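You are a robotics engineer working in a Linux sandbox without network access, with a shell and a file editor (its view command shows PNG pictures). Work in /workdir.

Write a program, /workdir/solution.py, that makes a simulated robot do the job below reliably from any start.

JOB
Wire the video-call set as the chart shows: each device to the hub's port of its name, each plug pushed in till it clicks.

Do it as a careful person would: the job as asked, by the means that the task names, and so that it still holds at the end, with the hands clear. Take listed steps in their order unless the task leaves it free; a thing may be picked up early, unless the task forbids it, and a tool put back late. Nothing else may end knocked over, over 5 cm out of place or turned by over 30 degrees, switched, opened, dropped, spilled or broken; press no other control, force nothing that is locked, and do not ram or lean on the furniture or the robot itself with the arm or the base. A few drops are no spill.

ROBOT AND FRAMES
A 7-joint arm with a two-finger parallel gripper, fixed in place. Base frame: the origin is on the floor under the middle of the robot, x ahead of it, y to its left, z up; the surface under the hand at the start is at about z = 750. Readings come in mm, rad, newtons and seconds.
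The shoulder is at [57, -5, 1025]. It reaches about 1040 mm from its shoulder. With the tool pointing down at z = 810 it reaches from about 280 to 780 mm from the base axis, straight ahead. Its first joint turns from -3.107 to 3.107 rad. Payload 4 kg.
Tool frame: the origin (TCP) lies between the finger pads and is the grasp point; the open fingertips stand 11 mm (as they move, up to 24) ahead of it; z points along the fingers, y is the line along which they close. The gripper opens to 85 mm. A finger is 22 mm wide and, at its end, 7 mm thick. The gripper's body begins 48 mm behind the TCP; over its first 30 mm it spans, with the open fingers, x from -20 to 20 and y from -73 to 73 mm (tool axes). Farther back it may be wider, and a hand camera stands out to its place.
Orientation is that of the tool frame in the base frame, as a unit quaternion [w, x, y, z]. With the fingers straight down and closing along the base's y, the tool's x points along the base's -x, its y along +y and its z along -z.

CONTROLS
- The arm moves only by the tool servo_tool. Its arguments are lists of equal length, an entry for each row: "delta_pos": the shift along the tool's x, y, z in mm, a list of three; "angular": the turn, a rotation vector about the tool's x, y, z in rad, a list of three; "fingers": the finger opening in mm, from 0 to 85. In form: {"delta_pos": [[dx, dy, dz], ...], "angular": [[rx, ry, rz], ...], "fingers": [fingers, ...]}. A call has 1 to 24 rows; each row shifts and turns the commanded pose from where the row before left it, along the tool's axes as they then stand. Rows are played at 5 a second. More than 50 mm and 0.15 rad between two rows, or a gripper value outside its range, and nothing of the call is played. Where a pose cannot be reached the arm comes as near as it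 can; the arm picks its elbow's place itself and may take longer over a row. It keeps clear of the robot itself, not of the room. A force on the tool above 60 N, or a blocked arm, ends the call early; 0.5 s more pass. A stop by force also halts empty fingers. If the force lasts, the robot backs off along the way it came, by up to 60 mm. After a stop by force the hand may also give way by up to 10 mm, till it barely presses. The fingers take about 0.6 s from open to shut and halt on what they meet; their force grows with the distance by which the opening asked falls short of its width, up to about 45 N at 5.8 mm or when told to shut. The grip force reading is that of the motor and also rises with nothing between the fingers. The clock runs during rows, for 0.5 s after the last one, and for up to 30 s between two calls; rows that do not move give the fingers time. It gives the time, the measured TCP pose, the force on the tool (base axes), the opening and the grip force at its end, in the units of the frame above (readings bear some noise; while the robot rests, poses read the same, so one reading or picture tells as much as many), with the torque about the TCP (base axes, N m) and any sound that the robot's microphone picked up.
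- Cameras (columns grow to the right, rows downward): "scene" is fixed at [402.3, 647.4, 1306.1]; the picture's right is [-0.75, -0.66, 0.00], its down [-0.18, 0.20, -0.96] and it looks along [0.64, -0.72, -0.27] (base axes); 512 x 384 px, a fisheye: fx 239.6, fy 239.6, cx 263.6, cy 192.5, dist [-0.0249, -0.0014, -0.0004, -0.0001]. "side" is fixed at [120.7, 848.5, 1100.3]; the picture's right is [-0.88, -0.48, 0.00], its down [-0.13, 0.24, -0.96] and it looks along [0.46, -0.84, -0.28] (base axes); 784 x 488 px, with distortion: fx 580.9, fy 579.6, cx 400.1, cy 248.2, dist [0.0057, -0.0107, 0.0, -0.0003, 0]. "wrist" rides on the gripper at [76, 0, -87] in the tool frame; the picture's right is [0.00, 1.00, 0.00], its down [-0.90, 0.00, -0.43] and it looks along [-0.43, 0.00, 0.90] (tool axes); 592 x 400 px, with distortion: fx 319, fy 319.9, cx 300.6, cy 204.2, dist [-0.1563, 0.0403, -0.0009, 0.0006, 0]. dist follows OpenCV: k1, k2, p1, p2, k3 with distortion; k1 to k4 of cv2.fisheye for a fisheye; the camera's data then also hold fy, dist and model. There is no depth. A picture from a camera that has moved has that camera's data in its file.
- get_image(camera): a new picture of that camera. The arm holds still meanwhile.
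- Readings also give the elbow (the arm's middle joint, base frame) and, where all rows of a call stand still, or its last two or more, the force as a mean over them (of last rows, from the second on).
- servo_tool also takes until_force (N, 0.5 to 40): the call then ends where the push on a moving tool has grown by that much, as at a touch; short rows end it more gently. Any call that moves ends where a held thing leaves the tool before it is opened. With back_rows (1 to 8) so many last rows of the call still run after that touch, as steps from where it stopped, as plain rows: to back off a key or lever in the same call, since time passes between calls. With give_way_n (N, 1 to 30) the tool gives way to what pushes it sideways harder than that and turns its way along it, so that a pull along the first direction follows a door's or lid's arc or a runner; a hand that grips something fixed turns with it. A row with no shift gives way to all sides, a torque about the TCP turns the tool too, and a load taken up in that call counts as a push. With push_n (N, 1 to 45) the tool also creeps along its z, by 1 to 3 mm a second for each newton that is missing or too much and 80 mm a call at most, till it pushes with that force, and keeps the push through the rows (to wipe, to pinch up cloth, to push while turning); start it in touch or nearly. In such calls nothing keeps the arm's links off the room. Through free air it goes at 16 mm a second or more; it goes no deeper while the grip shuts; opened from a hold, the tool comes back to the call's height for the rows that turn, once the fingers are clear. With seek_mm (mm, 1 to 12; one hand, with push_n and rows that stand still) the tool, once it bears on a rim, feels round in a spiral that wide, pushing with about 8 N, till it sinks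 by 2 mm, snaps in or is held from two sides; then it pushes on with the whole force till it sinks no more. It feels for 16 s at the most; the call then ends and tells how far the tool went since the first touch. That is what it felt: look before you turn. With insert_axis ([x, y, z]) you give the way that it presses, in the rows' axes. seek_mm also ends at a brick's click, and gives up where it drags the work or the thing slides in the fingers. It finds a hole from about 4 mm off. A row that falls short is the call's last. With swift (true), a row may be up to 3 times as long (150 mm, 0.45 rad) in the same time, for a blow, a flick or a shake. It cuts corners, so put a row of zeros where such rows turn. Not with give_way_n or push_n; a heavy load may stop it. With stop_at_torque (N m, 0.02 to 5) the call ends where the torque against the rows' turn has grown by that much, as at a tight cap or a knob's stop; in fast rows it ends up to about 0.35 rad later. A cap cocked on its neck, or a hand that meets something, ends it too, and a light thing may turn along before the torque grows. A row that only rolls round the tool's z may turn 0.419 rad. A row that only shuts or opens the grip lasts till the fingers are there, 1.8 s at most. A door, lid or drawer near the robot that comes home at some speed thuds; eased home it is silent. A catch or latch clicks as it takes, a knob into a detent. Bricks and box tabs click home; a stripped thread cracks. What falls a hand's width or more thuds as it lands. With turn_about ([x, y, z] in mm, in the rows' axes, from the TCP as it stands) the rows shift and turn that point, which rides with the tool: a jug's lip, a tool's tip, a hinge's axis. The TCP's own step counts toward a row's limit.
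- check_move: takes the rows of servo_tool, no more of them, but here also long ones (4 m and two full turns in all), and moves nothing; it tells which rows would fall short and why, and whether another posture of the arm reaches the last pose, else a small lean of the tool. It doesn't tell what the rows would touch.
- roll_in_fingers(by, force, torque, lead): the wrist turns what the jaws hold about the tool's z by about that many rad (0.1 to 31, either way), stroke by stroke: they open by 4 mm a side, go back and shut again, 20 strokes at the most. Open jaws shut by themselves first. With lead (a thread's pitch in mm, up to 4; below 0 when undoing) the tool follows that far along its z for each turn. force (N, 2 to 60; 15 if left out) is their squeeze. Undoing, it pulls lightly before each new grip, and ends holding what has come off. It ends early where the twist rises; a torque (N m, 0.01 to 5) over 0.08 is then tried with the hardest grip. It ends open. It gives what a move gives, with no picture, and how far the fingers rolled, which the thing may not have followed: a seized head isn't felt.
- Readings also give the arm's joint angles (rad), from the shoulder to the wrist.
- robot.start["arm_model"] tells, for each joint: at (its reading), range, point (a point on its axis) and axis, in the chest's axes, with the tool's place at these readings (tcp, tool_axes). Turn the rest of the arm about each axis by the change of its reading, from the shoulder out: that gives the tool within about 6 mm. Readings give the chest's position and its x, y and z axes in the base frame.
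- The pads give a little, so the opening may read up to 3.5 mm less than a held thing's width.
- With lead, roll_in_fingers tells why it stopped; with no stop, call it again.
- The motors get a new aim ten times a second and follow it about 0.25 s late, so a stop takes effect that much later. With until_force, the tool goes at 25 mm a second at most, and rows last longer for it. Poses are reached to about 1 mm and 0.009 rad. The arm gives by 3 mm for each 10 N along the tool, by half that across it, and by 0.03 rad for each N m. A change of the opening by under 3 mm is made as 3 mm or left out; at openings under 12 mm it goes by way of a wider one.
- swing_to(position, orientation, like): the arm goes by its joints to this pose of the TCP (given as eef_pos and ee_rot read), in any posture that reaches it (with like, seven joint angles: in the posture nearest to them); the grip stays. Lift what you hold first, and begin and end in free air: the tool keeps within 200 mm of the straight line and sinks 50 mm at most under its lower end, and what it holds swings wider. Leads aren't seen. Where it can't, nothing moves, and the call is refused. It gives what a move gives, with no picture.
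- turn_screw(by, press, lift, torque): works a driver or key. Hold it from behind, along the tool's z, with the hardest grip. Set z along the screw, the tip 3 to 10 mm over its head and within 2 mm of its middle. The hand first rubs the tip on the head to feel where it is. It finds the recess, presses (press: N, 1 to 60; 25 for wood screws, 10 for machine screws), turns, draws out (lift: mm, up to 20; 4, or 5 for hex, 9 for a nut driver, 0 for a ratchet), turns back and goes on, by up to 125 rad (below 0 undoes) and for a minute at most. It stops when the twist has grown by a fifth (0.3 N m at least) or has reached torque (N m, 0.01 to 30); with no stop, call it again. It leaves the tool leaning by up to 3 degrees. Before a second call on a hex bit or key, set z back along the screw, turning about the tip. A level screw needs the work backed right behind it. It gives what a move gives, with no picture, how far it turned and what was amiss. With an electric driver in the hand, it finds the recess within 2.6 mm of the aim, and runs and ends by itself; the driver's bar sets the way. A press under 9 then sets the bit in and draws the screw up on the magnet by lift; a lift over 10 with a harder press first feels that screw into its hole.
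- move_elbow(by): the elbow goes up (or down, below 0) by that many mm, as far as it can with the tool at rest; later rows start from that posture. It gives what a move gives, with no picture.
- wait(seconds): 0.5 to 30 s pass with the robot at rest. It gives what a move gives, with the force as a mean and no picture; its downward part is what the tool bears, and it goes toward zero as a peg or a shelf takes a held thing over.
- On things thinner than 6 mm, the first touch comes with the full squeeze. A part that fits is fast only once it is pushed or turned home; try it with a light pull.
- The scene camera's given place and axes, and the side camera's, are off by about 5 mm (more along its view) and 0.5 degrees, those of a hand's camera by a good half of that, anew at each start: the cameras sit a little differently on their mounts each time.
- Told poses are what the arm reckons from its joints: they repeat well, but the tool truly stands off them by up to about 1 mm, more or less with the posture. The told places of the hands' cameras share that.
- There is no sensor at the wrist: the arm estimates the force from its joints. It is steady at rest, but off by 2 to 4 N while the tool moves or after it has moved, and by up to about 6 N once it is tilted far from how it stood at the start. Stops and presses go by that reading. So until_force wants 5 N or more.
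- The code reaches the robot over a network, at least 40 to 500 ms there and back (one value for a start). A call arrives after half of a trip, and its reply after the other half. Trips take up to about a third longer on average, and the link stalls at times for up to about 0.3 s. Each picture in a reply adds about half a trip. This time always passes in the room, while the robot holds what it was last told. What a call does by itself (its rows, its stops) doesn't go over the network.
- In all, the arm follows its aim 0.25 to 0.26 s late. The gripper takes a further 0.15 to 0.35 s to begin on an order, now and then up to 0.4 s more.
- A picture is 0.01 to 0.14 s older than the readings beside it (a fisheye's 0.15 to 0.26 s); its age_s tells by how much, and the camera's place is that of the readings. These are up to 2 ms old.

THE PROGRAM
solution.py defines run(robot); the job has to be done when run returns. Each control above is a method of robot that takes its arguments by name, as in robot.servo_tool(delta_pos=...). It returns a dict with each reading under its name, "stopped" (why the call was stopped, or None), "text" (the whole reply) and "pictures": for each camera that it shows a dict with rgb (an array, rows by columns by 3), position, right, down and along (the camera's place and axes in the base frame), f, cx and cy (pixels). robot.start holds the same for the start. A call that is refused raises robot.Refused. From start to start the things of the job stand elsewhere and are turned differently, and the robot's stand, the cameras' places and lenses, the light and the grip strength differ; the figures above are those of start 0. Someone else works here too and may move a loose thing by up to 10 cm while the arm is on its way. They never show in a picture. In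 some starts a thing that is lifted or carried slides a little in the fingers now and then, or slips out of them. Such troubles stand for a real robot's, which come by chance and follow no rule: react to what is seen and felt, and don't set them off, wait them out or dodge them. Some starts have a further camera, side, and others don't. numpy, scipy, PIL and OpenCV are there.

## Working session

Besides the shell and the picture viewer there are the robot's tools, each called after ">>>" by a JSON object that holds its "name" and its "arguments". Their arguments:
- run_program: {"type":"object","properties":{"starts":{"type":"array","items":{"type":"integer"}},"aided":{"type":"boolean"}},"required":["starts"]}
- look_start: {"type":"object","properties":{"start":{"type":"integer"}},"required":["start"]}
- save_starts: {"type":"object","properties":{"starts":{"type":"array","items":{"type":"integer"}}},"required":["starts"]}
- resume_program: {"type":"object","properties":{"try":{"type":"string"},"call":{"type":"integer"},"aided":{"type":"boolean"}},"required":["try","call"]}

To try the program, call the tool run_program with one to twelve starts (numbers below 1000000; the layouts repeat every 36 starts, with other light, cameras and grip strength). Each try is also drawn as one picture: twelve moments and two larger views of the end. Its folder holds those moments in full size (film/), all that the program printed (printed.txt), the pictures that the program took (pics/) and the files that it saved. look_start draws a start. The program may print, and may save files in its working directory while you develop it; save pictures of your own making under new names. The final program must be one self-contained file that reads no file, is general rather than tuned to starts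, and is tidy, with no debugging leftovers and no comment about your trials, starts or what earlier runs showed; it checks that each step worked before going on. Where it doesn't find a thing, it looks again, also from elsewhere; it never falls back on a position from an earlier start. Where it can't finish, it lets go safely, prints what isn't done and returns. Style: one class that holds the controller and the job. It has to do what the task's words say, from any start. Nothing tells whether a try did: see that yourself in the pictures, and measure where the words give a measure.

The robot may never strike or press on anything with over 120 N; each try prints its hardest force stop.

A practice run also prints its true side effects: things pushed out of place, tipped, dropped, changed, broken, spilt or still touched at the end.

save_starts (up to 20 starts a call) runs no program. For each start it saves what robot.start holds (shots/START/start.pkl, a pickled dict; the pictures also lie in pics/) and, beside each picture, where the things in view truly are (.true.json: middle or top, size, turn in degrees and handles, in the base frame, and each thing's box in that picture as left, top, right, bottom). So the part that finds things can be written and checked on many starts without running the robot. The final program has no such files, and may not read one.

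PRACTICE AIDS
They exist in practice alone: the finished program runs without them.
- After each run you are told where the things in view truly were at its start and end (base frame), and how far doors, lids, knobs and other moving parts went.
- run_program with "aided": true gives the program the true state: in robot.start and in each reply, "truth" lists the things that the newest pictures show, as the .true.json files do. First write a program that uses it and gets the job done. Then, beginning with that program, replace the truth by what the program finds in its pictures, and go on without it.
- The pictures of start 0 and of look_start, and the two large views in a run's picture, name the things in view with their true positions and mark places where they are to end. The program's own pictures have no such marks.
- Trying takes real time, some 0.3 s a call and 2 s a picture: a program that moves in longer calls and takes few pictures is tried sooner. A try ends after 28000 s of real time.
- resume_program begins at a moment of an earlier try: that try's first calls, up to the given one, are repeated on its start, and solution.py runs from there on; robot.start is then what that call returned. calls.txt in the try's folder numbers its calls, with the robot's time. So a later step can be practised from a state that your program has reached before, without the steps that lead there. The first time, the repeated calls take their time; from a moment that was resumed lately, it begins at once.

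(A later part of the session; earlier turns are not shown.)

>>> {"name": "run_program", "arguments": {"starts": [42,43,44,45,46,47,48,49,50,51,52,53]}}

```text
start 42: the program ran to its end; ended at 813 s after 412 calls; force stops 0; side effects: none; picture: runs/037_start42/film.png
truly, at the start (base frame, mm): red lead middle [499.0, 0.0, 753.0]; red plug middle [592.0, 46.0, 756.0], turned -80.0 degrees; red plug middle [602.0, -10.0, 756.0], turned -80.0 degrees; blue lead middle [503.0, 136.0, 753.0]; blue plug middle [602.0, 166.0, 756.0], turned -89.0 degrees; blue plug middle [603.0, 110.0, 756.0], turned -89.0 degrees; yellow lead middle [506.0, 416.0, 752.0]; yellow plug middle [607.0, 410.0, 755.0], turned -110.0 degrees; yellow plug middle [588.0, 357.0, 755.0], turned -110.0 degrees; green lead middle [473.0, -337.0, 752.0]; green plug middle [539.0, -260.0, 755.0], turned -57.0 degrees; green plug middle [570.0, -307.0, 755.0], turned -57.0 degrees; blue lead middle [422.0, -110.0, 752.0]; blue plug middle [524.0, -94.0, 756.0], turned -97.0 degrees; blue plug middle [517.0, -149.0, 756.0], turned -97.0 degrees; white lead middle [496.0, 261.0, 753.0]
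truly, at the end (base frame, mm): red lead middle [564.0, 278.0, 772.0]; red plug middle [649.0, 395.0, 786.0], turned -90.0 degrees; red plug middle [649.0, 160.0, 786.0], turned -92.0 degrees; blue lead middle [559.0, 214.0, 766.0]; blue plug middle [648.0, 315.0, 786.0], turned -89.0 degrees; blue plug middle [648.0, 116.0, 786.0], turned -90.0 degrees; yellow lead middle [554.0, 153.0, 768.0]; yellow plug middle [646.0, 234.0, 786.0], turned -89.0 degrees; yellow plug middle [646.0, 72.0, 786.0], turned -91.0 degrees; green lead middle [554.0, -54.0, 767.0]; green plug middle [646.0, 27.0, 786.0], turned -88.0 degrees; green plug middle [646.0, -135.0, 786.0], turned -91.0 degrees; blue lead middle [559.0, -116.0, 766.0]; blue plug middle [648.0, -16.0, 786.0], turned -90.0 degrees; blue plug middle [648.0, -215.0, 786.0], turned -90.0 degrees; white lead middle [565.0, -178.0, 771.0]
All six leads are wired.
home 12 rounds 19 setbacks 0

start 43: the program ran to its end; ended at 858 s after 462 calls; force stops 0; side effects: none; picture: runs/037_start43/film.png
truly, at the start (base frame, mm): red lead middle [418.0, 51.0, 753.0]; red plug middle [521.0, 35.0, 756.0], turned -114.0 degrees; red plug middle [497.0, -16.0, 756.0], turned -114.0 degrees; blue lead middle [461.0, 185.0, 753.0]; blue plug middle [564.0, 188.0, 756.0], turned -104.0 degrees; blue plug middle [551.0, 134.0, 756.0], turned -104.0 degrees; yellow lead middle [404.0, 417.0, 752.0]; yellow plug middle [504.0, 434.0, 755.0], turned -96.0 degrees; yellow plug middle [498.0, 379.0, 755.0], turned -96.0 degrees; green lead middle [384.0, -250.0, 752.0]; green plug middle [485.0, -256.0, 755.0], turned -110.0 degrees; green plug middle [467.0, -309.0, 755.0], turned -110.0 degrees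; blue lead middle [453.0, -218.0, 757.0]; blue plug middle [531.0, -155.0, 756.0], turned -62.0 degrees; blue plug middle [557.0, -205.0, 756.0], turned -62.0 degrees; white lead middle [458.0, 326.0, 754.0]
truly, at the end (base frame, mm): red lead middle [515.0, 278.0, 772.0]; red plug middle [599.0, 395.0, 786.0], turned -90.0 degrees; red plug middle [598.0, 160.0, 786.0], turned -90.0 degrees; blue lead middle [509.0, 215.0, 766.0]; blue plug middle [599.0, 315.0, 786.0], turned -89.0 degrees; blue plug middle [598.0, 116.0, 786.0], turned -90.0 degrees; yellow lead middle [504.0, 153.0, 768.0]; yellow plug middle [596.0, 234.0, 786.0], turned -88.0 degrees; yellow plug middle [596.0, 72.0, 787.0], turned -92.0 degrees; green lead middle [503.0, -54.0, 772.0]; green plug middle [596.0, 27.0, 787.0], turned -89.0 degrees; green plug middle [596.0, -135.0, 786.0], turned -90.0 degrees; blue lead middle [508.0, -113.0, 767.0]; blue plug middle [598.0, -17.0, 786.0], turned -90.0 degrees; blue plug middle [598.0, -215.0, 786.0], turned -91.0 degrees; white lead middle [513.0, -179.0, 772.0]
All six leads are wired.
home 12 rounds 21 setbacks 0

start 44: the program ran to its end; ended at 881 s after 444 calls; force stops 0; side effects: none; picture: runs/037_start44/film.png
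truly, at the start (base frame, mm): red lead middle [492.0, 50.0, 753.0]; red plug middle [579.0, 106.0, 756.0], turned -73.0 degrees; red plug middle [596.0, 52.0, 756.0], turned -73.0 degrees; blue lead middle [459.0, 264.0, 753.0]; blue plug middle [563.0, 240.0, 756.0], turned -123.0 degrees; blue plug middle [532.0, 194.0, 756.0], turned -123.0 degrees; yellow lead middle [448.0, 574.0, 752.0]; yellow plug middle [545.0, 544.0, 755.0], turned -123.0 degrees; yellow plug middle [514.0, 497.0, 755.0], turned -123.0 degrees; green lead middle [498.0, -145.0, 754.0]; green plug middle [599.0, -138.0, 755.0], turned -101.0 degrees; green plug middle [587.0, -192.0, 755.0], turned -104.0 degrees; blue lead middle [482.0, -64.0, 753.0]; blue plug middle [572.0, -14.0, 756.0], turned -77.0 degrees; blue plug middle [584.0, -69.0, 756.0], turned -77.0 degrees; white lead middle [415.0, 368.0, 752.0]
truly, at the end (base frame, mm): red lead middle [564.0, 378.0, 773.0]; red plug middle [649.0, 495.0, 786.0], turned -90.0 degrees; red plug middle [649.0, 260.0, 786.0], turned -91.0 degrees; blue lead middle [558.0, 312.0, 766.0]; blue plug middle [649.0, 415.0, 786.0], turned -89.0 degrees; blue plug middle [648.0, 216.0, 786.0], turned -91.0 degrees; yellow lead middle [554.0, 254.0, 766.0]; yellow plug middle [646.0, 335.0, 786.0], turned -89.0 degrees; yellow plug middle [646.0, 172.0, 785.0], turned -91.0 degrees; green lead middle [554.0, 58.0, 769.0]; green plug middle [646.0, 127.0, 786.0], turned -89.0 degrees; green plug middle [646.0, -35.0, 786.0], turned -91.0 degrees; blue lead middle [560.0, -15.0, 766.0]; blue plug middle [648.0, 84.0, 786.0], turned -91.0 degrees; blue plug middle [648.0, -115.0, 786.0], turned -91.0 degrees; white lead middle [564.0, -78.0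, 776.0]
All six leads are wired.
home 12 rounds 21 setbacks 0

start 45: the program ran to its end; ended at 807 s after 451 calls; force stops 0; side effects: none; picture: runs/037_start45/film.png
truly, at the start (base frame, mm): red lead middle [513.0, -6.0, 753.0]; red plug middle [615.0, 15.0, 756.0], turned -97.0 degrees; red plug middle [609.0, -41.0, 756.0], turned -93.0 degrees; blue lead middle [465.0, 94.0, 753.0]; blue plug middle [569.0, 111.0, 756.0], turned -92.0 degrees; blue plug middle [558.0, 76.0, 756.0], turned -85.0 degrees; yellow lead middle [449.0, 379.0, 754.0]; yellow plug middle [554.0, 399.0, 755.0], turned -92.0 degrees; yellow plug middle [538.0, 338.0, 756.0], turned -96.0 degrees; green lead middle [387.0, -287.0, 748.0]; green plug middle [477.0, -242.0, 756.0], turned -79.0 degrees; green plug middle [488.0, -298.0, 755.0], turned -80.0 degrees; blue lead middle [469.0, -209.0, 753.0]; blue plug middle [545.0, -138.0, 756.0], turned -63.0 degrees; blue plug middle [570.0, -188.0, 756.0], turned -62.0 degrees; white lead middle [457.0, 273.0, 753.0]
truly, at the end (base frame, mm): red lead middle [566.0, 277.0, 768.0]; red plug middle [649.0, 394.0, 786.0], turned -89.0 degrees; red plug middle [649.0, 160.0, 786.0], turned -91.0 degrees; blue lead middle [558.0, 209.0, 768.0]; blue plug middle [648.0, 315.0, 786.0], turned -90.0 degrees; blue plug middle [648.0, 116.0, 786.0], turned -91.0 degrees; yellow lead middle [554.0, 158.0, 766.0]; yellow plug middle [646.0, 235.0, 786.0], turned -89.0 degrees; yellow plug middle [646.0, 73.0, 786.0], turned -92.0 degrees; green lead middle [554.0, -53.0, 767.0]; green plug middle [646.0, 28.0, 786.0], turned -89.0 degrees; green plug middle [646.0, -135.0, 786.0], turned -92.0 degrees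; blue lead middle [558.0, -114.0, 769.0]; blue plug middle [648.0, -16.0, 786.0], turned -91.0 degrees; blue plug middle [648.0, -215.0, 786.0], turned -92.0 degrees; white lead middle [565.0, -178.0, 772.0]
All six leads are wired.
home 12 rounds 21 setbacks 0

start 46: the program ran to its end; ended at 798 s after 446 calls; force stops 0; side effects: none; picture: runs/037_start46/film.png
truly, at the start (base frame, mm): red lead middle [447.0, 147.0, 754.0]; red plug middle [548.0, 175.0, 756.0], turned -90.0 degrees; red plug middle [546.0, 119.0, 756.0], turned -90.0 degrees; blue lead middle [464.0, 258.0, 753.0]; blue plug middle [550.0, 315.0, 756.0], turned -72.0 degrees; blue plug middle [567.0, 261.0, 756.0], turned -72.0 degrees; yellow lead middle [423.0, 531.0, 754.0]; yellow plug middle [509.0, 586.0, 755.0], turned -72.0 degrees; yellow plug middle [525.0, 532.0, 756.0], turned -75.0 degrees; green lead middle [436.0, -143.0, 752.0]; green plug middle [537.0, -131.0, 755.0], turned -99.0 degrees; green plug middle [527.0, -186.0, 755.0], turned -99.0 degrees; blue lead middle [405.0, 70.0, 753.0]; blue plug middle [506.0, 46.0, 756.0], turned -119.0 degrees; blue plug middle [479.0, -3.0, 756.0], turned -119.0 degrees; white lead middle [469.0, 485.0, 753.0]
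truly, at the end (base frame, mm): red lead middle [515.0, 428.0, 771.0]; red plug middle [599.0, 545.0, 786.0], turned -90.0 degrees; red plug middle [599.0, 310.0, 786.0], turned -91.0 degrees; blue lead middle [508.0, 361.0, 768.0]; blue plug middle [598.0, 464.0, 786.0], turned -88.0 degrees; blue plug middle [598.0, 266.0, 786.0], turned -91.0 degrees; yellow lead middle [504.0, 306.0, 767.0]; yellow plug middle [596.0, 385.0, 786.0], turned -89.0 degrees; yellow plug middle [596.0, 222.0, 786.0], turned -92.0 degrees; green lead middle [504.0, 97.0, 768.0]; green plug middle [596.0, 177.0, 787.0], turned -90.0 degrees; green plug middle [596.0, 15.0, 786.0], turned -91.0 degrees; blue lead middle [509.0, 35.0, 767.0]; blue plug middle [598.0, 134.0, 786.0], turned -90.0 degrees; blue plug middle [598.0, -65.0, 786.0], turned -92.0 degrees; white lead middle [514.0, -28.0, 772.0]
Looking again, since there is no good way to go on from this view.
All six leads are wired.
home 12 rounds 21 setbacks 1

start 47: the program ran to its end; ended at 783 s after 428 calls; force stops 0; side effects: none; picture: runs/037_start47/film.png
truly, at the start (base frame, mm): red lead middle [420.0, 146.0, 754.0]; red plug middle [513.0, 174.0, 756.0], turned -91.0 degrees; red plug middle [528.0, 108.0, 756.0], turned -98.0 degrees; blue lead middle [454.0, 257.0, 753.0]; blue plug middle [559.0, 274.0, 756.0], turned -93.0 degrees; blue plug middle [545.0, 221.0, 756.0], turned -95.0 degrees; yellow lead middle [459.0, 518.0, 752.0]; yellow plug middle [534.0, 586.0, 755.0], turned -64.0 degrees; yellow plug middle [559.0, 535.0, 755.0], turned -64.0 degrees; green lead middle [371.0, -113.0, 752.0]; green plug middle [472.0, -107.0, 755.0], turned -103.0 degrees;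 green plug middle [460.0, -162.0, 755.0], turned -103.0 degrees; blue lead middle [384.0, 49.0, 752.0]; blue plug middle [488.0, 51.0, 756.0], turned -105.0 degrees; blue plug middle [473.0, -3.0, 756.0], turned -105.0 degrees; white lead middle [427.0, 382.0, 753.0]
truly, at the end (base frame, mm): red lead middle [515.0, 428.0, 772.0]; red plug middle [599.0, 545.0, 786.0], turned -90.0 degrees; red plug middle [599.0, 310.0, 786.0], turned -91.0 degrees; blue lead middle [509.0, 364.0, 766.0]; blue plug middle [598.0, 464.0, 786.0], turned -88.0 degrees; blue plug middle [598.0, 266.0, 786.0], turned -92.0 degrees; yellow lead middle [504.0, 303.0, 767.0]; yellow plug middle [596.0, 385.0, 786.0], turned -89.0 degrees; yellow plug middle [597.0, 222.0, 786.0], turned -90.0 degrees; green lead middle [504.0, 96.0, 767.0]; green plug middle [596.0, 177.0, 786.0], turned -89.0 degrees; green plug middle [596.0, 15.0, 786.0], turned -92.0 degrees; blue lead middle [508.0, 35.0, 766.0]; blue plug middle [598.0, 133.0, 786.0], turned -89.0 degrees; blue plug middle [598.0, -64.0, 786.0], turned -92.0 degrees; white lead middle [515.0, -28.0, 772.0]
All six leads are wired.
home 12 rounds 20 setbacks 0

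start 48: the program ran to its end; ended at 872 s after 454 calls; force stops 0; side effects: none; picture: runs/037_start48/film.png
truly, at the start (base frame, mm): red lead middle [374.0, -15.0, 753.0]; red plug middle [478.0, -16.0, 756.0], turned -106.0 degrees; red plug middle [462.0, -70.0, 756.0], turned -106.0 degrees; blue lead middle [390.0, 139.0, 754.0]; blue plug middle [490.0, 116.0, 756.0], turned -118.0 degrees; blue plug middle [464.0, 67.0, 756.0], turned -118.0 degrees; yellow lead middle [317.0, 309.0, 752.0]; yellow plug middle [407.0, 357.0, 755.0], turned -78.0 degrees; yellow plug middle [418.0, 302.0, 755.0], turned -78.0 degrees; green lead middle [416.0, -340.0, 752.0]; green plug middle [506.0, -289.0, 755.0], turned -71.0 degrees; green plug middle [516.0, -343.0, 755.0], turned -78.0 degrees; blue lead middle [323.0, -260.0, 752.0]; blue plug middle [411.0, -176.0, 756.0], turned -53.0 degrees; blue plug middle [421.0, -271.0, 756.0], turned -75.0 degrees; white lead middle [399.0, 228.0, 753.0]
truly, at the end (base frame, mm): red lead middle [465.0, 227.0, 769.0]; red plug middle [549.0, 345.0, 786.0], turned -90.0 degrees; red plug middle [549.0, 110.0, 786.0], turned -91.0 degrees; blue lead middle [458.0, 167.0, 766.0]; blue plug middle [548.0, 264.0, 786.0], turned -89.0 degrees; blue plug middle [548.0, 67.0, 786.0], turned -92.0 degrees; yellow lead middle [454.0, 105.0, 767.0]; yellow plug middle [547.0, 185.0, 786.0], turned -90.0 degrees; yellow plug middle [546.0, 22.0, 786.0], turned -91.0 degrees; green lead middle [454.0, -103.0, 767.0]; green plug middle [546.0, -23.0, 786.0], turned -89.0 degrees; green plug middle [546.0, -185.0, 786.0], turned -91.0 degrees; blue lead middle [459.0, -166.0, 766.0]; blue plug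 middle [548.0, -66.0, 786.0], turned -90.0 degrees; blue plug middle [548.0, -265.0, 786.0], turned -91.0 degrees; white lead middle [465.0, -229.0, 772.0]
All six leads are wired.
home 12 rounds 20 setbacks 0

start 49: the program ran to its end; ended at 1006 s after 503 calls; force stops 0; side effects: none; picture: runs/037_start49/film.png
truly, at the start (base frame, mm): red lead middle [387.0, -18.0, 753.0]; red plug middle [491.0, -16.0, 756.0], turned -105.0 degrees; red plug middle [476.0, -70.0, 756.0], turned -105.0 degrees; blue lead middle [384.0, 120.0, 753.0]; blue plug middle [485.0, 98.0, 756.0], turned -118.0 degrees; blue plug middle [459.0, 49.0, 756.0], turned -118.0 degrees; yellow lead middle [416.0, 354.0, 752.0]; yellow plug middle [516.0, 369.0, 755.0], turned -98.0 degrees; yellow plug middle [509.0, 313.0, 755.0], turned -98.0 degrees; green lead middle [392.0, -398.0, 752.0]; green plug middle [480.0, -348.0, 755.0], turned -76.0 degrees; green plug middle [493.0, -402.0, 755.0], turned -76.0 degrees; blue lead middle [386.0, -148.0, 753.0]; blue plug middle [487.0, -171.0, 756.0], turned -119.0 degrees; blue plug middle [460.0, -220.0, 756.0], turned -118.0 degrees; white lead middle [302.0, 201.0, 750.0]
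truly, at the end (base frame, mm): red lead middle [465.0, 228.0, 771.0]; red plug middle [549.0, 345.0, 786.0], turned -90.0 degrees; red plug middle [549.0, 110.0, 786.0], turned -91.0 degrees; blue lead middle [459.0, 166.0, 766.0]; blue plug middle [548.0, 264.0, 786.0], turned -89.0 degrees; blue plug middle [548.0, 66.0, 786.0], turned -90.0 degrees; yellow lead middle [454.0, 104.0, 768.0]; yellow plug middle [546.0, 185.0, 786.0], turned -90.0 degrees; yellow plug middle [546.0, 22.0, 787.0], turned -91.0 degrees; green lead middle [455.0, -102.0, 768.0]; green plug middle [546.0, -22.0, 786.0], turned -90.0 degrees; green plug middle [546.0, -185.0, 786.0], turned -90.0 degrees; blue lead middle [459.0, -165.0, 765.0]; blue plug middle [548.0, -67.0, 786.0], turned -89.0 degrees; blue plug middle [548.0, -265.0, 786.0], turned -92.0 degrees; white lead middle [465.0, -230.0, 769.0]
Looking again, since there is no good way to go on from this view.
Looking again, since the green cable isn't between the fingers, or not alone.
All six leads are wired.
home 12 rounds 25 setbacks 2

start 50: the program ran to its end; ended at 864 s after 457 calls; force stops 0; side effects: none; picture: runs/037_start50/film.png
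truly, at the start (base frame, mm): red lead middle [502.0, -133.0, 753.0]; red plug middle [599.0, -94.0, 756.0], turned -84.0 degrees; red plug middle [605.0, -150.0, 756.0], turned -84.0 degrees; blue lead middle [484.0, 14.0, 753.0]; blue plug middle [563.0, 80.0, 756.0], turned -66.0 degrees; blue plug middle [586.0, 29.0, 756.0], turned -66.0 degrees; yellow lead middle [478.0, 300.0, 752.0]; yellow plug middle [569.0, 344.0, 755.0], turned -80.0 degrees; yellow plug middle [579.0, 289.0, 755.0], turned -80.0 degrees; green lead middle [520.0, -259.0, 754.0]; green plug middle [616.0, -292.0, 755.0], turned -125.0 degrees; green plug middle [584.0, -338.0, 755.0], turned -125.0 degrees; blue lead middle [480.0, -173.0, 755.0]; blue plug middle [575.0, -209.0, 757.0], turned -127.0 degrees; blue plug middle [545.0, -255.0, 756.0], turned -127.0 degrees; white lead middle [433.0, 198.0, 752.0]
truly, at the end (base frame, mm): red lead middle [564.0, 228.0, 772.0]; red plug middle [648.0, 345.0, 786.0], turned -90.0 degrees; red plug middle [649.0, 110.0, 786.0], turned -90.0 degrees; blue lead middle [559.0, 165.0, 766.0]; blue plug middle [648.0, 264.0, 786.0], turned -89.0 degrees; blue plug middle [648.0, 66.0, 786.0], turned -92.0 degrees; yellow lead middle [554.0, 103.0, 767.0]; yellow plug middle [646.0, 184.0, 786.0], turned -90.0 degrees; yellow plug middle [646.0, 22.0, 786.0], turned -91.0 degrees; green lead middle [554.0, -103.0, 767.0]; green plug middle [646.0, -23.0, 786.0], turned -89.0 degrees; green plug middle [646.0, -185.0, 786.0], turned -92.0 degrees; blue lead middle [559.0, -166.0, 766.0]; blue plug middle [648.0, -67.0, 786.0], turned -89.0 degrees; blue plug middle [648.0, -265.0, 786.0], turned -92.0 degrees; white lead middle [564.0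, -228.0, 772.0]
Looking again, since there is no good way to go on from this view.
All six leads are wired.
home 12 rounds 22 setbacks 1

start 51: the program ran to its end; ended at 758 s after 399 calls; force stops 0; side effects: none; picture: runs/037_start51/film.png
truly, at the start (base frame, mm): red lead middle [393.0, -50.0, 752.0]; red plug middle [488.0, -7.0, 756.0], turned -81.0 degrees; red plug middle [496.0, -62.0, 756.0], turned -81.0 degrees; blue lead middle [460.0, 104.0, 753.0]; blue plug middle [560.0, 130.0, 756.0], turned -91.0 degrees; blue plug middle [559.0, 74.0, 756.0], turned -91.0 degrees; yellow lead middle [428.0, 402.0, 752.0]; yellow plug middle [529.0, 398.0, 755.0], turned -109.0 degrees; yellow plug middle [511.0, 345.0, 755.0], turned -109.0 degrees; green lead middle [345.0, -290.0, 750.0]; green plug middle [446.0, -303.0, 755.0], turned -110.0 degrees; green plug middle [424.0, -353.0, 755.0], turned -114.0 degrees; blue lead middle [436.0, -228.0, 753.0]; blue plug middle [536.0, -204.0, 756.0], turned -92.0 degrees; blue plug middle [535.0, -260.0, 756.0], turned -92.0 degrees; white lead middle [345.0, 165.0, 749.0]
truly, at the end (base frame, mm): red lead middle [514.0, 228.0, 772.0]; red plug middle [599.0, 345.0, 786.0], turned -90.0 degrees; red plug middle [598.0, 110.0, 786.0], turned -91.0 degrees; blue lead middle [509.0, 166.0, 766.0]; blue plug middle [598.0, 265.0, 786.0], turned -90.0 degrees; blue plug middle [598.0, 67.0, 786.0], turned -91.0 degrees; yellow lead middle [504.0, 103.0, 767.0]; yellow plug middle [596.0, 184.0, 786.0], turned -88.0 degrees; yellow plug middle [596.0, 22.0, 786.0], turned -90.0 degrees; green lead middle [503.0, -103.0, 770.0]; green plug middle [596.0, -22.0, 786.0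], turned -89.0 degrees; green plug middle [595.0, -185.0, 786.0], turned -91.0 degrees; blue lead middle [509.0, -165.0, 766.0]; blue plug middle [598.0, -66.0, 786.0], turned -89.0 degrees; blue plug middle [598.0, -264.0, 786.0], turned -92.0 degrees; white lead middle [515.0, -228.0, 771.0]
All six leads are wired.
home 12 rounds 18 setbacks 0

start 52: the program ran to its end; ended at 670 s after 401 calls; force stops 0; side effects: none; picture: runs/037_start52/film.png
truly, at the start (base frame, mm): red lead middle [434.0, -2.0, 753.0]; red plug middle [536.0, 18.0, 756.0], turned -95.0 degrees; red plug middle [531.0, -38.0, 756.0], turned -95.0 degrees; blue lead middle [456.0, 141.0, 753.0]; blue plug middle [552.0, 179.0, 756.0], turned -84.0 degrees; blue plug middle [558.0, 123.0, 756.0], turned -84.0 degrees; yellow lead middle [451.0, 417.0, 752.0]; yellow plug middle [540.0, 465.0, 755.0], turned -77.0 degrees; yellow plug middle [553.0, 411.0, 755.0], turned -77.0 degrees; green lead middle [468.0, -334.0, 752.0]; green plug middle [567.0, -312.0, 755.0], turned -93.0 degrees; green plug middle [563.0, -367.0, 755.0], turned -93.0 degrees; blue lead middle [444.0, -151.0, 753.0]; blue plug middle [530.0, -94.0, 756.0], turned -72.0 degrees; blue plug middle [547.0, -147.0, 756.0], turned -72.0 degrees; white lead middle [455.0, 258.0, 753.0]
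truly, at the end (base frame, mm): red lead middle [514.0, 278.0, 772.0]; red plug middle [599.0, 395.0, 786.0], turned -90.0 degrees; red plug middle [599.0, 161.0, 786.0], turned -91.0 degrees; blue lead middle [509.0, 215.0, 766.0]; blue plug middle [598.0, 315.0, 786.0], turned -89.0 degrees; blue plug middle [598.0, 116.0, 786.0], turned -91.0 degrees; yellow lead middle [504.0, 153.0, 767.0]; yellow plug middle [596.0, 235.0, 786.0], turned -89.0 degrees; yellow plug middle [596.0, 72.0, 786.0], turned -91.0 degrees; green lead middle [504.0, -53.0, 769.0]; green plug middle [596.0, 28.0, 786.0], turned -89.0 degrees; green plug middle [596.0, -134.0, 787.0], turned -91.0 degrees; blue lead middle [509.0, -116.0, 766.0]; blue plug middle [598.0, -16.0, 786.0], turned -89.0 degrees; blue plug middle [598.0, -215.0, 786.0], turned -91.0 degrees; white lead middle [515.0, -178.0, 771.0]
All six leads are wired.
home 12 rounds 18 setbacks 0

start 53: the program ran to its end; ended at 803 s after 439 calls; force stops 0; side effects: none; picture: runs/037_start53/film.png
truly, at the start (base frame, mm): red lead middle [360.0, 2.0, 752.0]; red plug middle [442.0, 65.0, 756.0], turned -68.0 degrees; red plug middle [463.0, 13.0, 756.0], turned -68.0 degrees; blue lead middle [388.0, 183.0, 753.0]; blue plug middle [491.0, 171.0, 756.0], turned -112.0 degrees; blue plug middle [470.0, 119.0, 756.0], turned -112.0 degrees; yellow lead middle [307.0, 436.0, 751.0]; yellow plug middle [396.0, 484.0, 755.0], turned -77.0 degrees; yellow plug middle [408.0, 430.0, 755.0], turned -77.0 degrees; green lead middle [411.0, -282.0, 752.0]; green plug middle [509.0, -256.0, 755.0], turned -92.0 degrees; green plug middle [507.0, -312.0, 755.0], turned -92.0 degrees; blue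 lead middle [318.0, -57.0, 754.0]; blue plug middle [421.0, -52.0, 757.0], turned -101.0 degrees; blue plug middle [409.0, -107.0, 756.0], turned -103.0 degrees; white lead middle [384.0, 340.0, 753.0]
truly, at the end (base frame, mm): red lead middle [464.0, 328.0, 772.0]; red plug middle [548.0, 445.0, 786.0], turned -90.0 degrees; red plug middle [549.0, 210.0, 786.0], turned -91.0 degrees; blue lead middle [459.0, 265.0, 766.0]; blue plug middle [548.0, 365.0, 786.0], turned -89.0 degrees; blue plug middle [548.0, 166.0, 786.0], turned -91.0 degrees; yellow lead middle [454.0, 203.0, 768.0]; yellow plug middle [546.0, 285.0, 786.0], turned -89.0 degrees; yellow plug middle [546.0, 122.0, 787.0], turned -91.0 degrees; green lead middle [453.0, -2.0, 770.0]; green plug middle [546.0, 78.0, 786.0], turned -90.0 degrees; green plug middle [546.0, -85.0, 786.0], turned -92.0 degrees; blue lead middle [459.0, -66.0, 766.0]; blue plug middle [548.0, 34.0, 786.0], turned -89.0 degrees; blue plug middle [548.0, -165.0, 786.0], turned -91.0 degrees; white lead middle [464.0, -127.0, 771.0]
All six leads are wired.
home 12 rounds 20 setbacks 0
```

```bash
cd /workdir && for d in runs/037_*; do echo "$d snaps $(grep -c "snap'\]" $d/log.txt) sleeve $(grep -c sleeve $d/log.txt) stops $(grep -c STOP $d/log.txt) caught $(grep -c CAUGHT $d/log.txt) maxseat $(grep ' seat ' $d/log.txt | tail -12 | awk '{print $6}' | sort -g | tail -1) heard: $(grep -o "\['[a-z ,']*\]" $d/log.txt | sort | uniq -c | tr '\n' ' ')"; done; python3 tmp/probes.py '037_*' | sed 's/np.float64//g' | head -16; grep -h -E "STOP|SETBACK" runs/037_*/log.txt | cut -c1-330
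```

```text
runs/037_start42 snaps 12 sleeve 0 stops 0 caught 0 maxseat 0.5 heard:      12 ['snap'] 
runs/037_start43 snaps 12 sleeve 0 stops 0 caught 0 maxseat 0.8 heard:      12 ['snap'] 
runs/037_start44 snaps 12 sleeve 0 stops 0 caught 0 maxseat 1.1 heard:      12 ['snap'] 
runs/037_start45 snaps 12 sleeve 0 stops 0 caught 0 maxseat 0.5 heard:      12 ['snap'] 
runs/037_start46 snaps 12 sleeve 0 stops 0 caught 0 maxseat 0.8 heard:      12 ['snap'] 
runs/037_start47 snaps 12 sleeve 0 stops 0 caught 0 maxseat 0.8 heard:      12 ['snap'] 
runs/037_start48 snaps 12 sleeve 0 stops 0 caught 0 maxseat 0.5 heard:      12 ['snap'] 
runs/037_start49 snaps 12 sleeve 0 stops 0 caught 0 maxseat 1.1 heard:      12 ['snap'] 
runs/037_start50 snaps 12 sleeve 0 stops 0 caught 0 maxseat 1.2 heard:      12 ['snap'] 
runs/037_start51 snaps 12 sleeve 0 stops 0 caught 0 maxseat 1.1 heard:      12 ['snap'] 
runs/037_start52 snaps 12 sleeve 0 stops 0 caught 0 maxseat 0.4 heard:      12 ['snap'] 
runs/037_start53 snaps 12 sleeve 0 stops 0 caught 0 maxseat 1.3 heard:      12 ['snap'] 
144 Counter({('blue', 1): 43, ('white', 1): 24, ('red', 1): 24, ('green', 1): 23, ('yellow', 1): 22, ('yellow', 2): 2, ('blue', 2): 2, ('blue', 4): 2, ('blue', 3): 1, ('green', 2): 1})
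037_start43 33 blue dip 0.018 ih [0.574 0.125 0.005] 0.71 98 True [(0.0, 1.1, (0.3)), (-0.4, 2.8, (0.5)), (-0.4, -0.8, (1.1))]
037_start43 395 green dip 0.009 ih [0.3   0.064 0.014] 0.89 108 True [(0.0, 1.1, (0.1)), (-0.4, 2.8, (2.4))]
037_start45 70 yellow dip 0.019 ih [ 0.782 -1.591  0.018] 0.82 169 True [(0.0, 1.1, (0.6)), (-0.4, 2.8, (2.7))]
037_start45 369 blue dip 0.006 ih [-0.147 -1.207 -0.006] 0.75 79 True [(0.0, 1.1, (0.5)), (-0.4, 2.8, (5.1))]
037_start46 181 blue dip -0.023 ih [0.05  0.108 0.013] 0.7 96 True [(0.0, 1.1, (0.4)), (-0.4, 2.8, (0.4)), (-0.4, -0.8, (0.5)), (1.3, 1.1, (5.1))]
037_start48 47 blue dip 0.014 ih [0.634 0.431 0.029] 0.69 95 True [(0.0, 1.1, (0.7)), (-0.4, 2.8, (0.9)), (-0.4, -0.8, (0.9)), (1.3, 1.1, (5.4))]
037_start48 87 blue dip -0.012 ih [-0.08   0.199  0.018] 0.63 159 True [(0.0, 1.1, (0.2)), (-0.4, 2.8, (5.5))]
037_start49 231 yellow dip 0.089 ih [-0.48  -0.516  0.01 ] 0.82 139 True [(0.0, 1.1, (0.6)), (-0.4, 2.8, (3.2))]
red 24 yaw 0.018 0.0097 0.038 dip 0.007 0.016 2 x 0.28 0.81
blue 48 yaw 0.009 0.0141 0.033 dip 0.008 0.03 4 x 0.32 0.75
yellow 24 yaw 0.0101 0.0088 0.026 dip 0.054 0.047 12 x 0.35 0.86
green 24 yaw 0.0119 0.0098 0.028 dip 0.032 0.071 5 x 0.36 0.79
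white 24 yaw -0.0051 0.0096 0.021 dip 0.023 0.027 8 x 0.35 0.7
[('green', 0.064, 1), ('yellow', 0.054, 1), ('yellow', 0.069, 1), ('white', 0.051, 1), ('yellow', 0.053, 1), ('yellow', 0.128, 1), ('yellow', 0.105, 1), ('blue', 0.143, 1), ('blue', 0.097, 1), ('blue', -0.041, 1), ('green', 0.076, 1), ('green', 0.067, 1), ('yellow', 0.042, 1), ('green', 0.091, 1), ('red', 0.063, 1), ('red', 0.044, 1), ('white', 0.067, 1), ('white', 0.058, 1), ('blue', 0.047, 1), ('yellow', 0.054, 1), ('yellow', 0.089, 2), ('green', 0.339, 1), ('yellow', 0.143, 1), ('yellow', 0.19, 1), ('white', 0.048, 1), ('white', 0.043, 1), ('yellow', 0.055, 1), ('white', 0.063, 1), ('white', 0.062, 1), ('yellow', 0.073, 1), ('white', 0.067, 1)]
[313 #167] SETBACK there is no good way to go on from this view 
[685 #349] SETBACK there is no good way to go on from this view 
[833 #415] SETBACK the green cable isn't between the fingers, or not alone 
[362 #175] SETBACK there is no good way to go on from this view 
```

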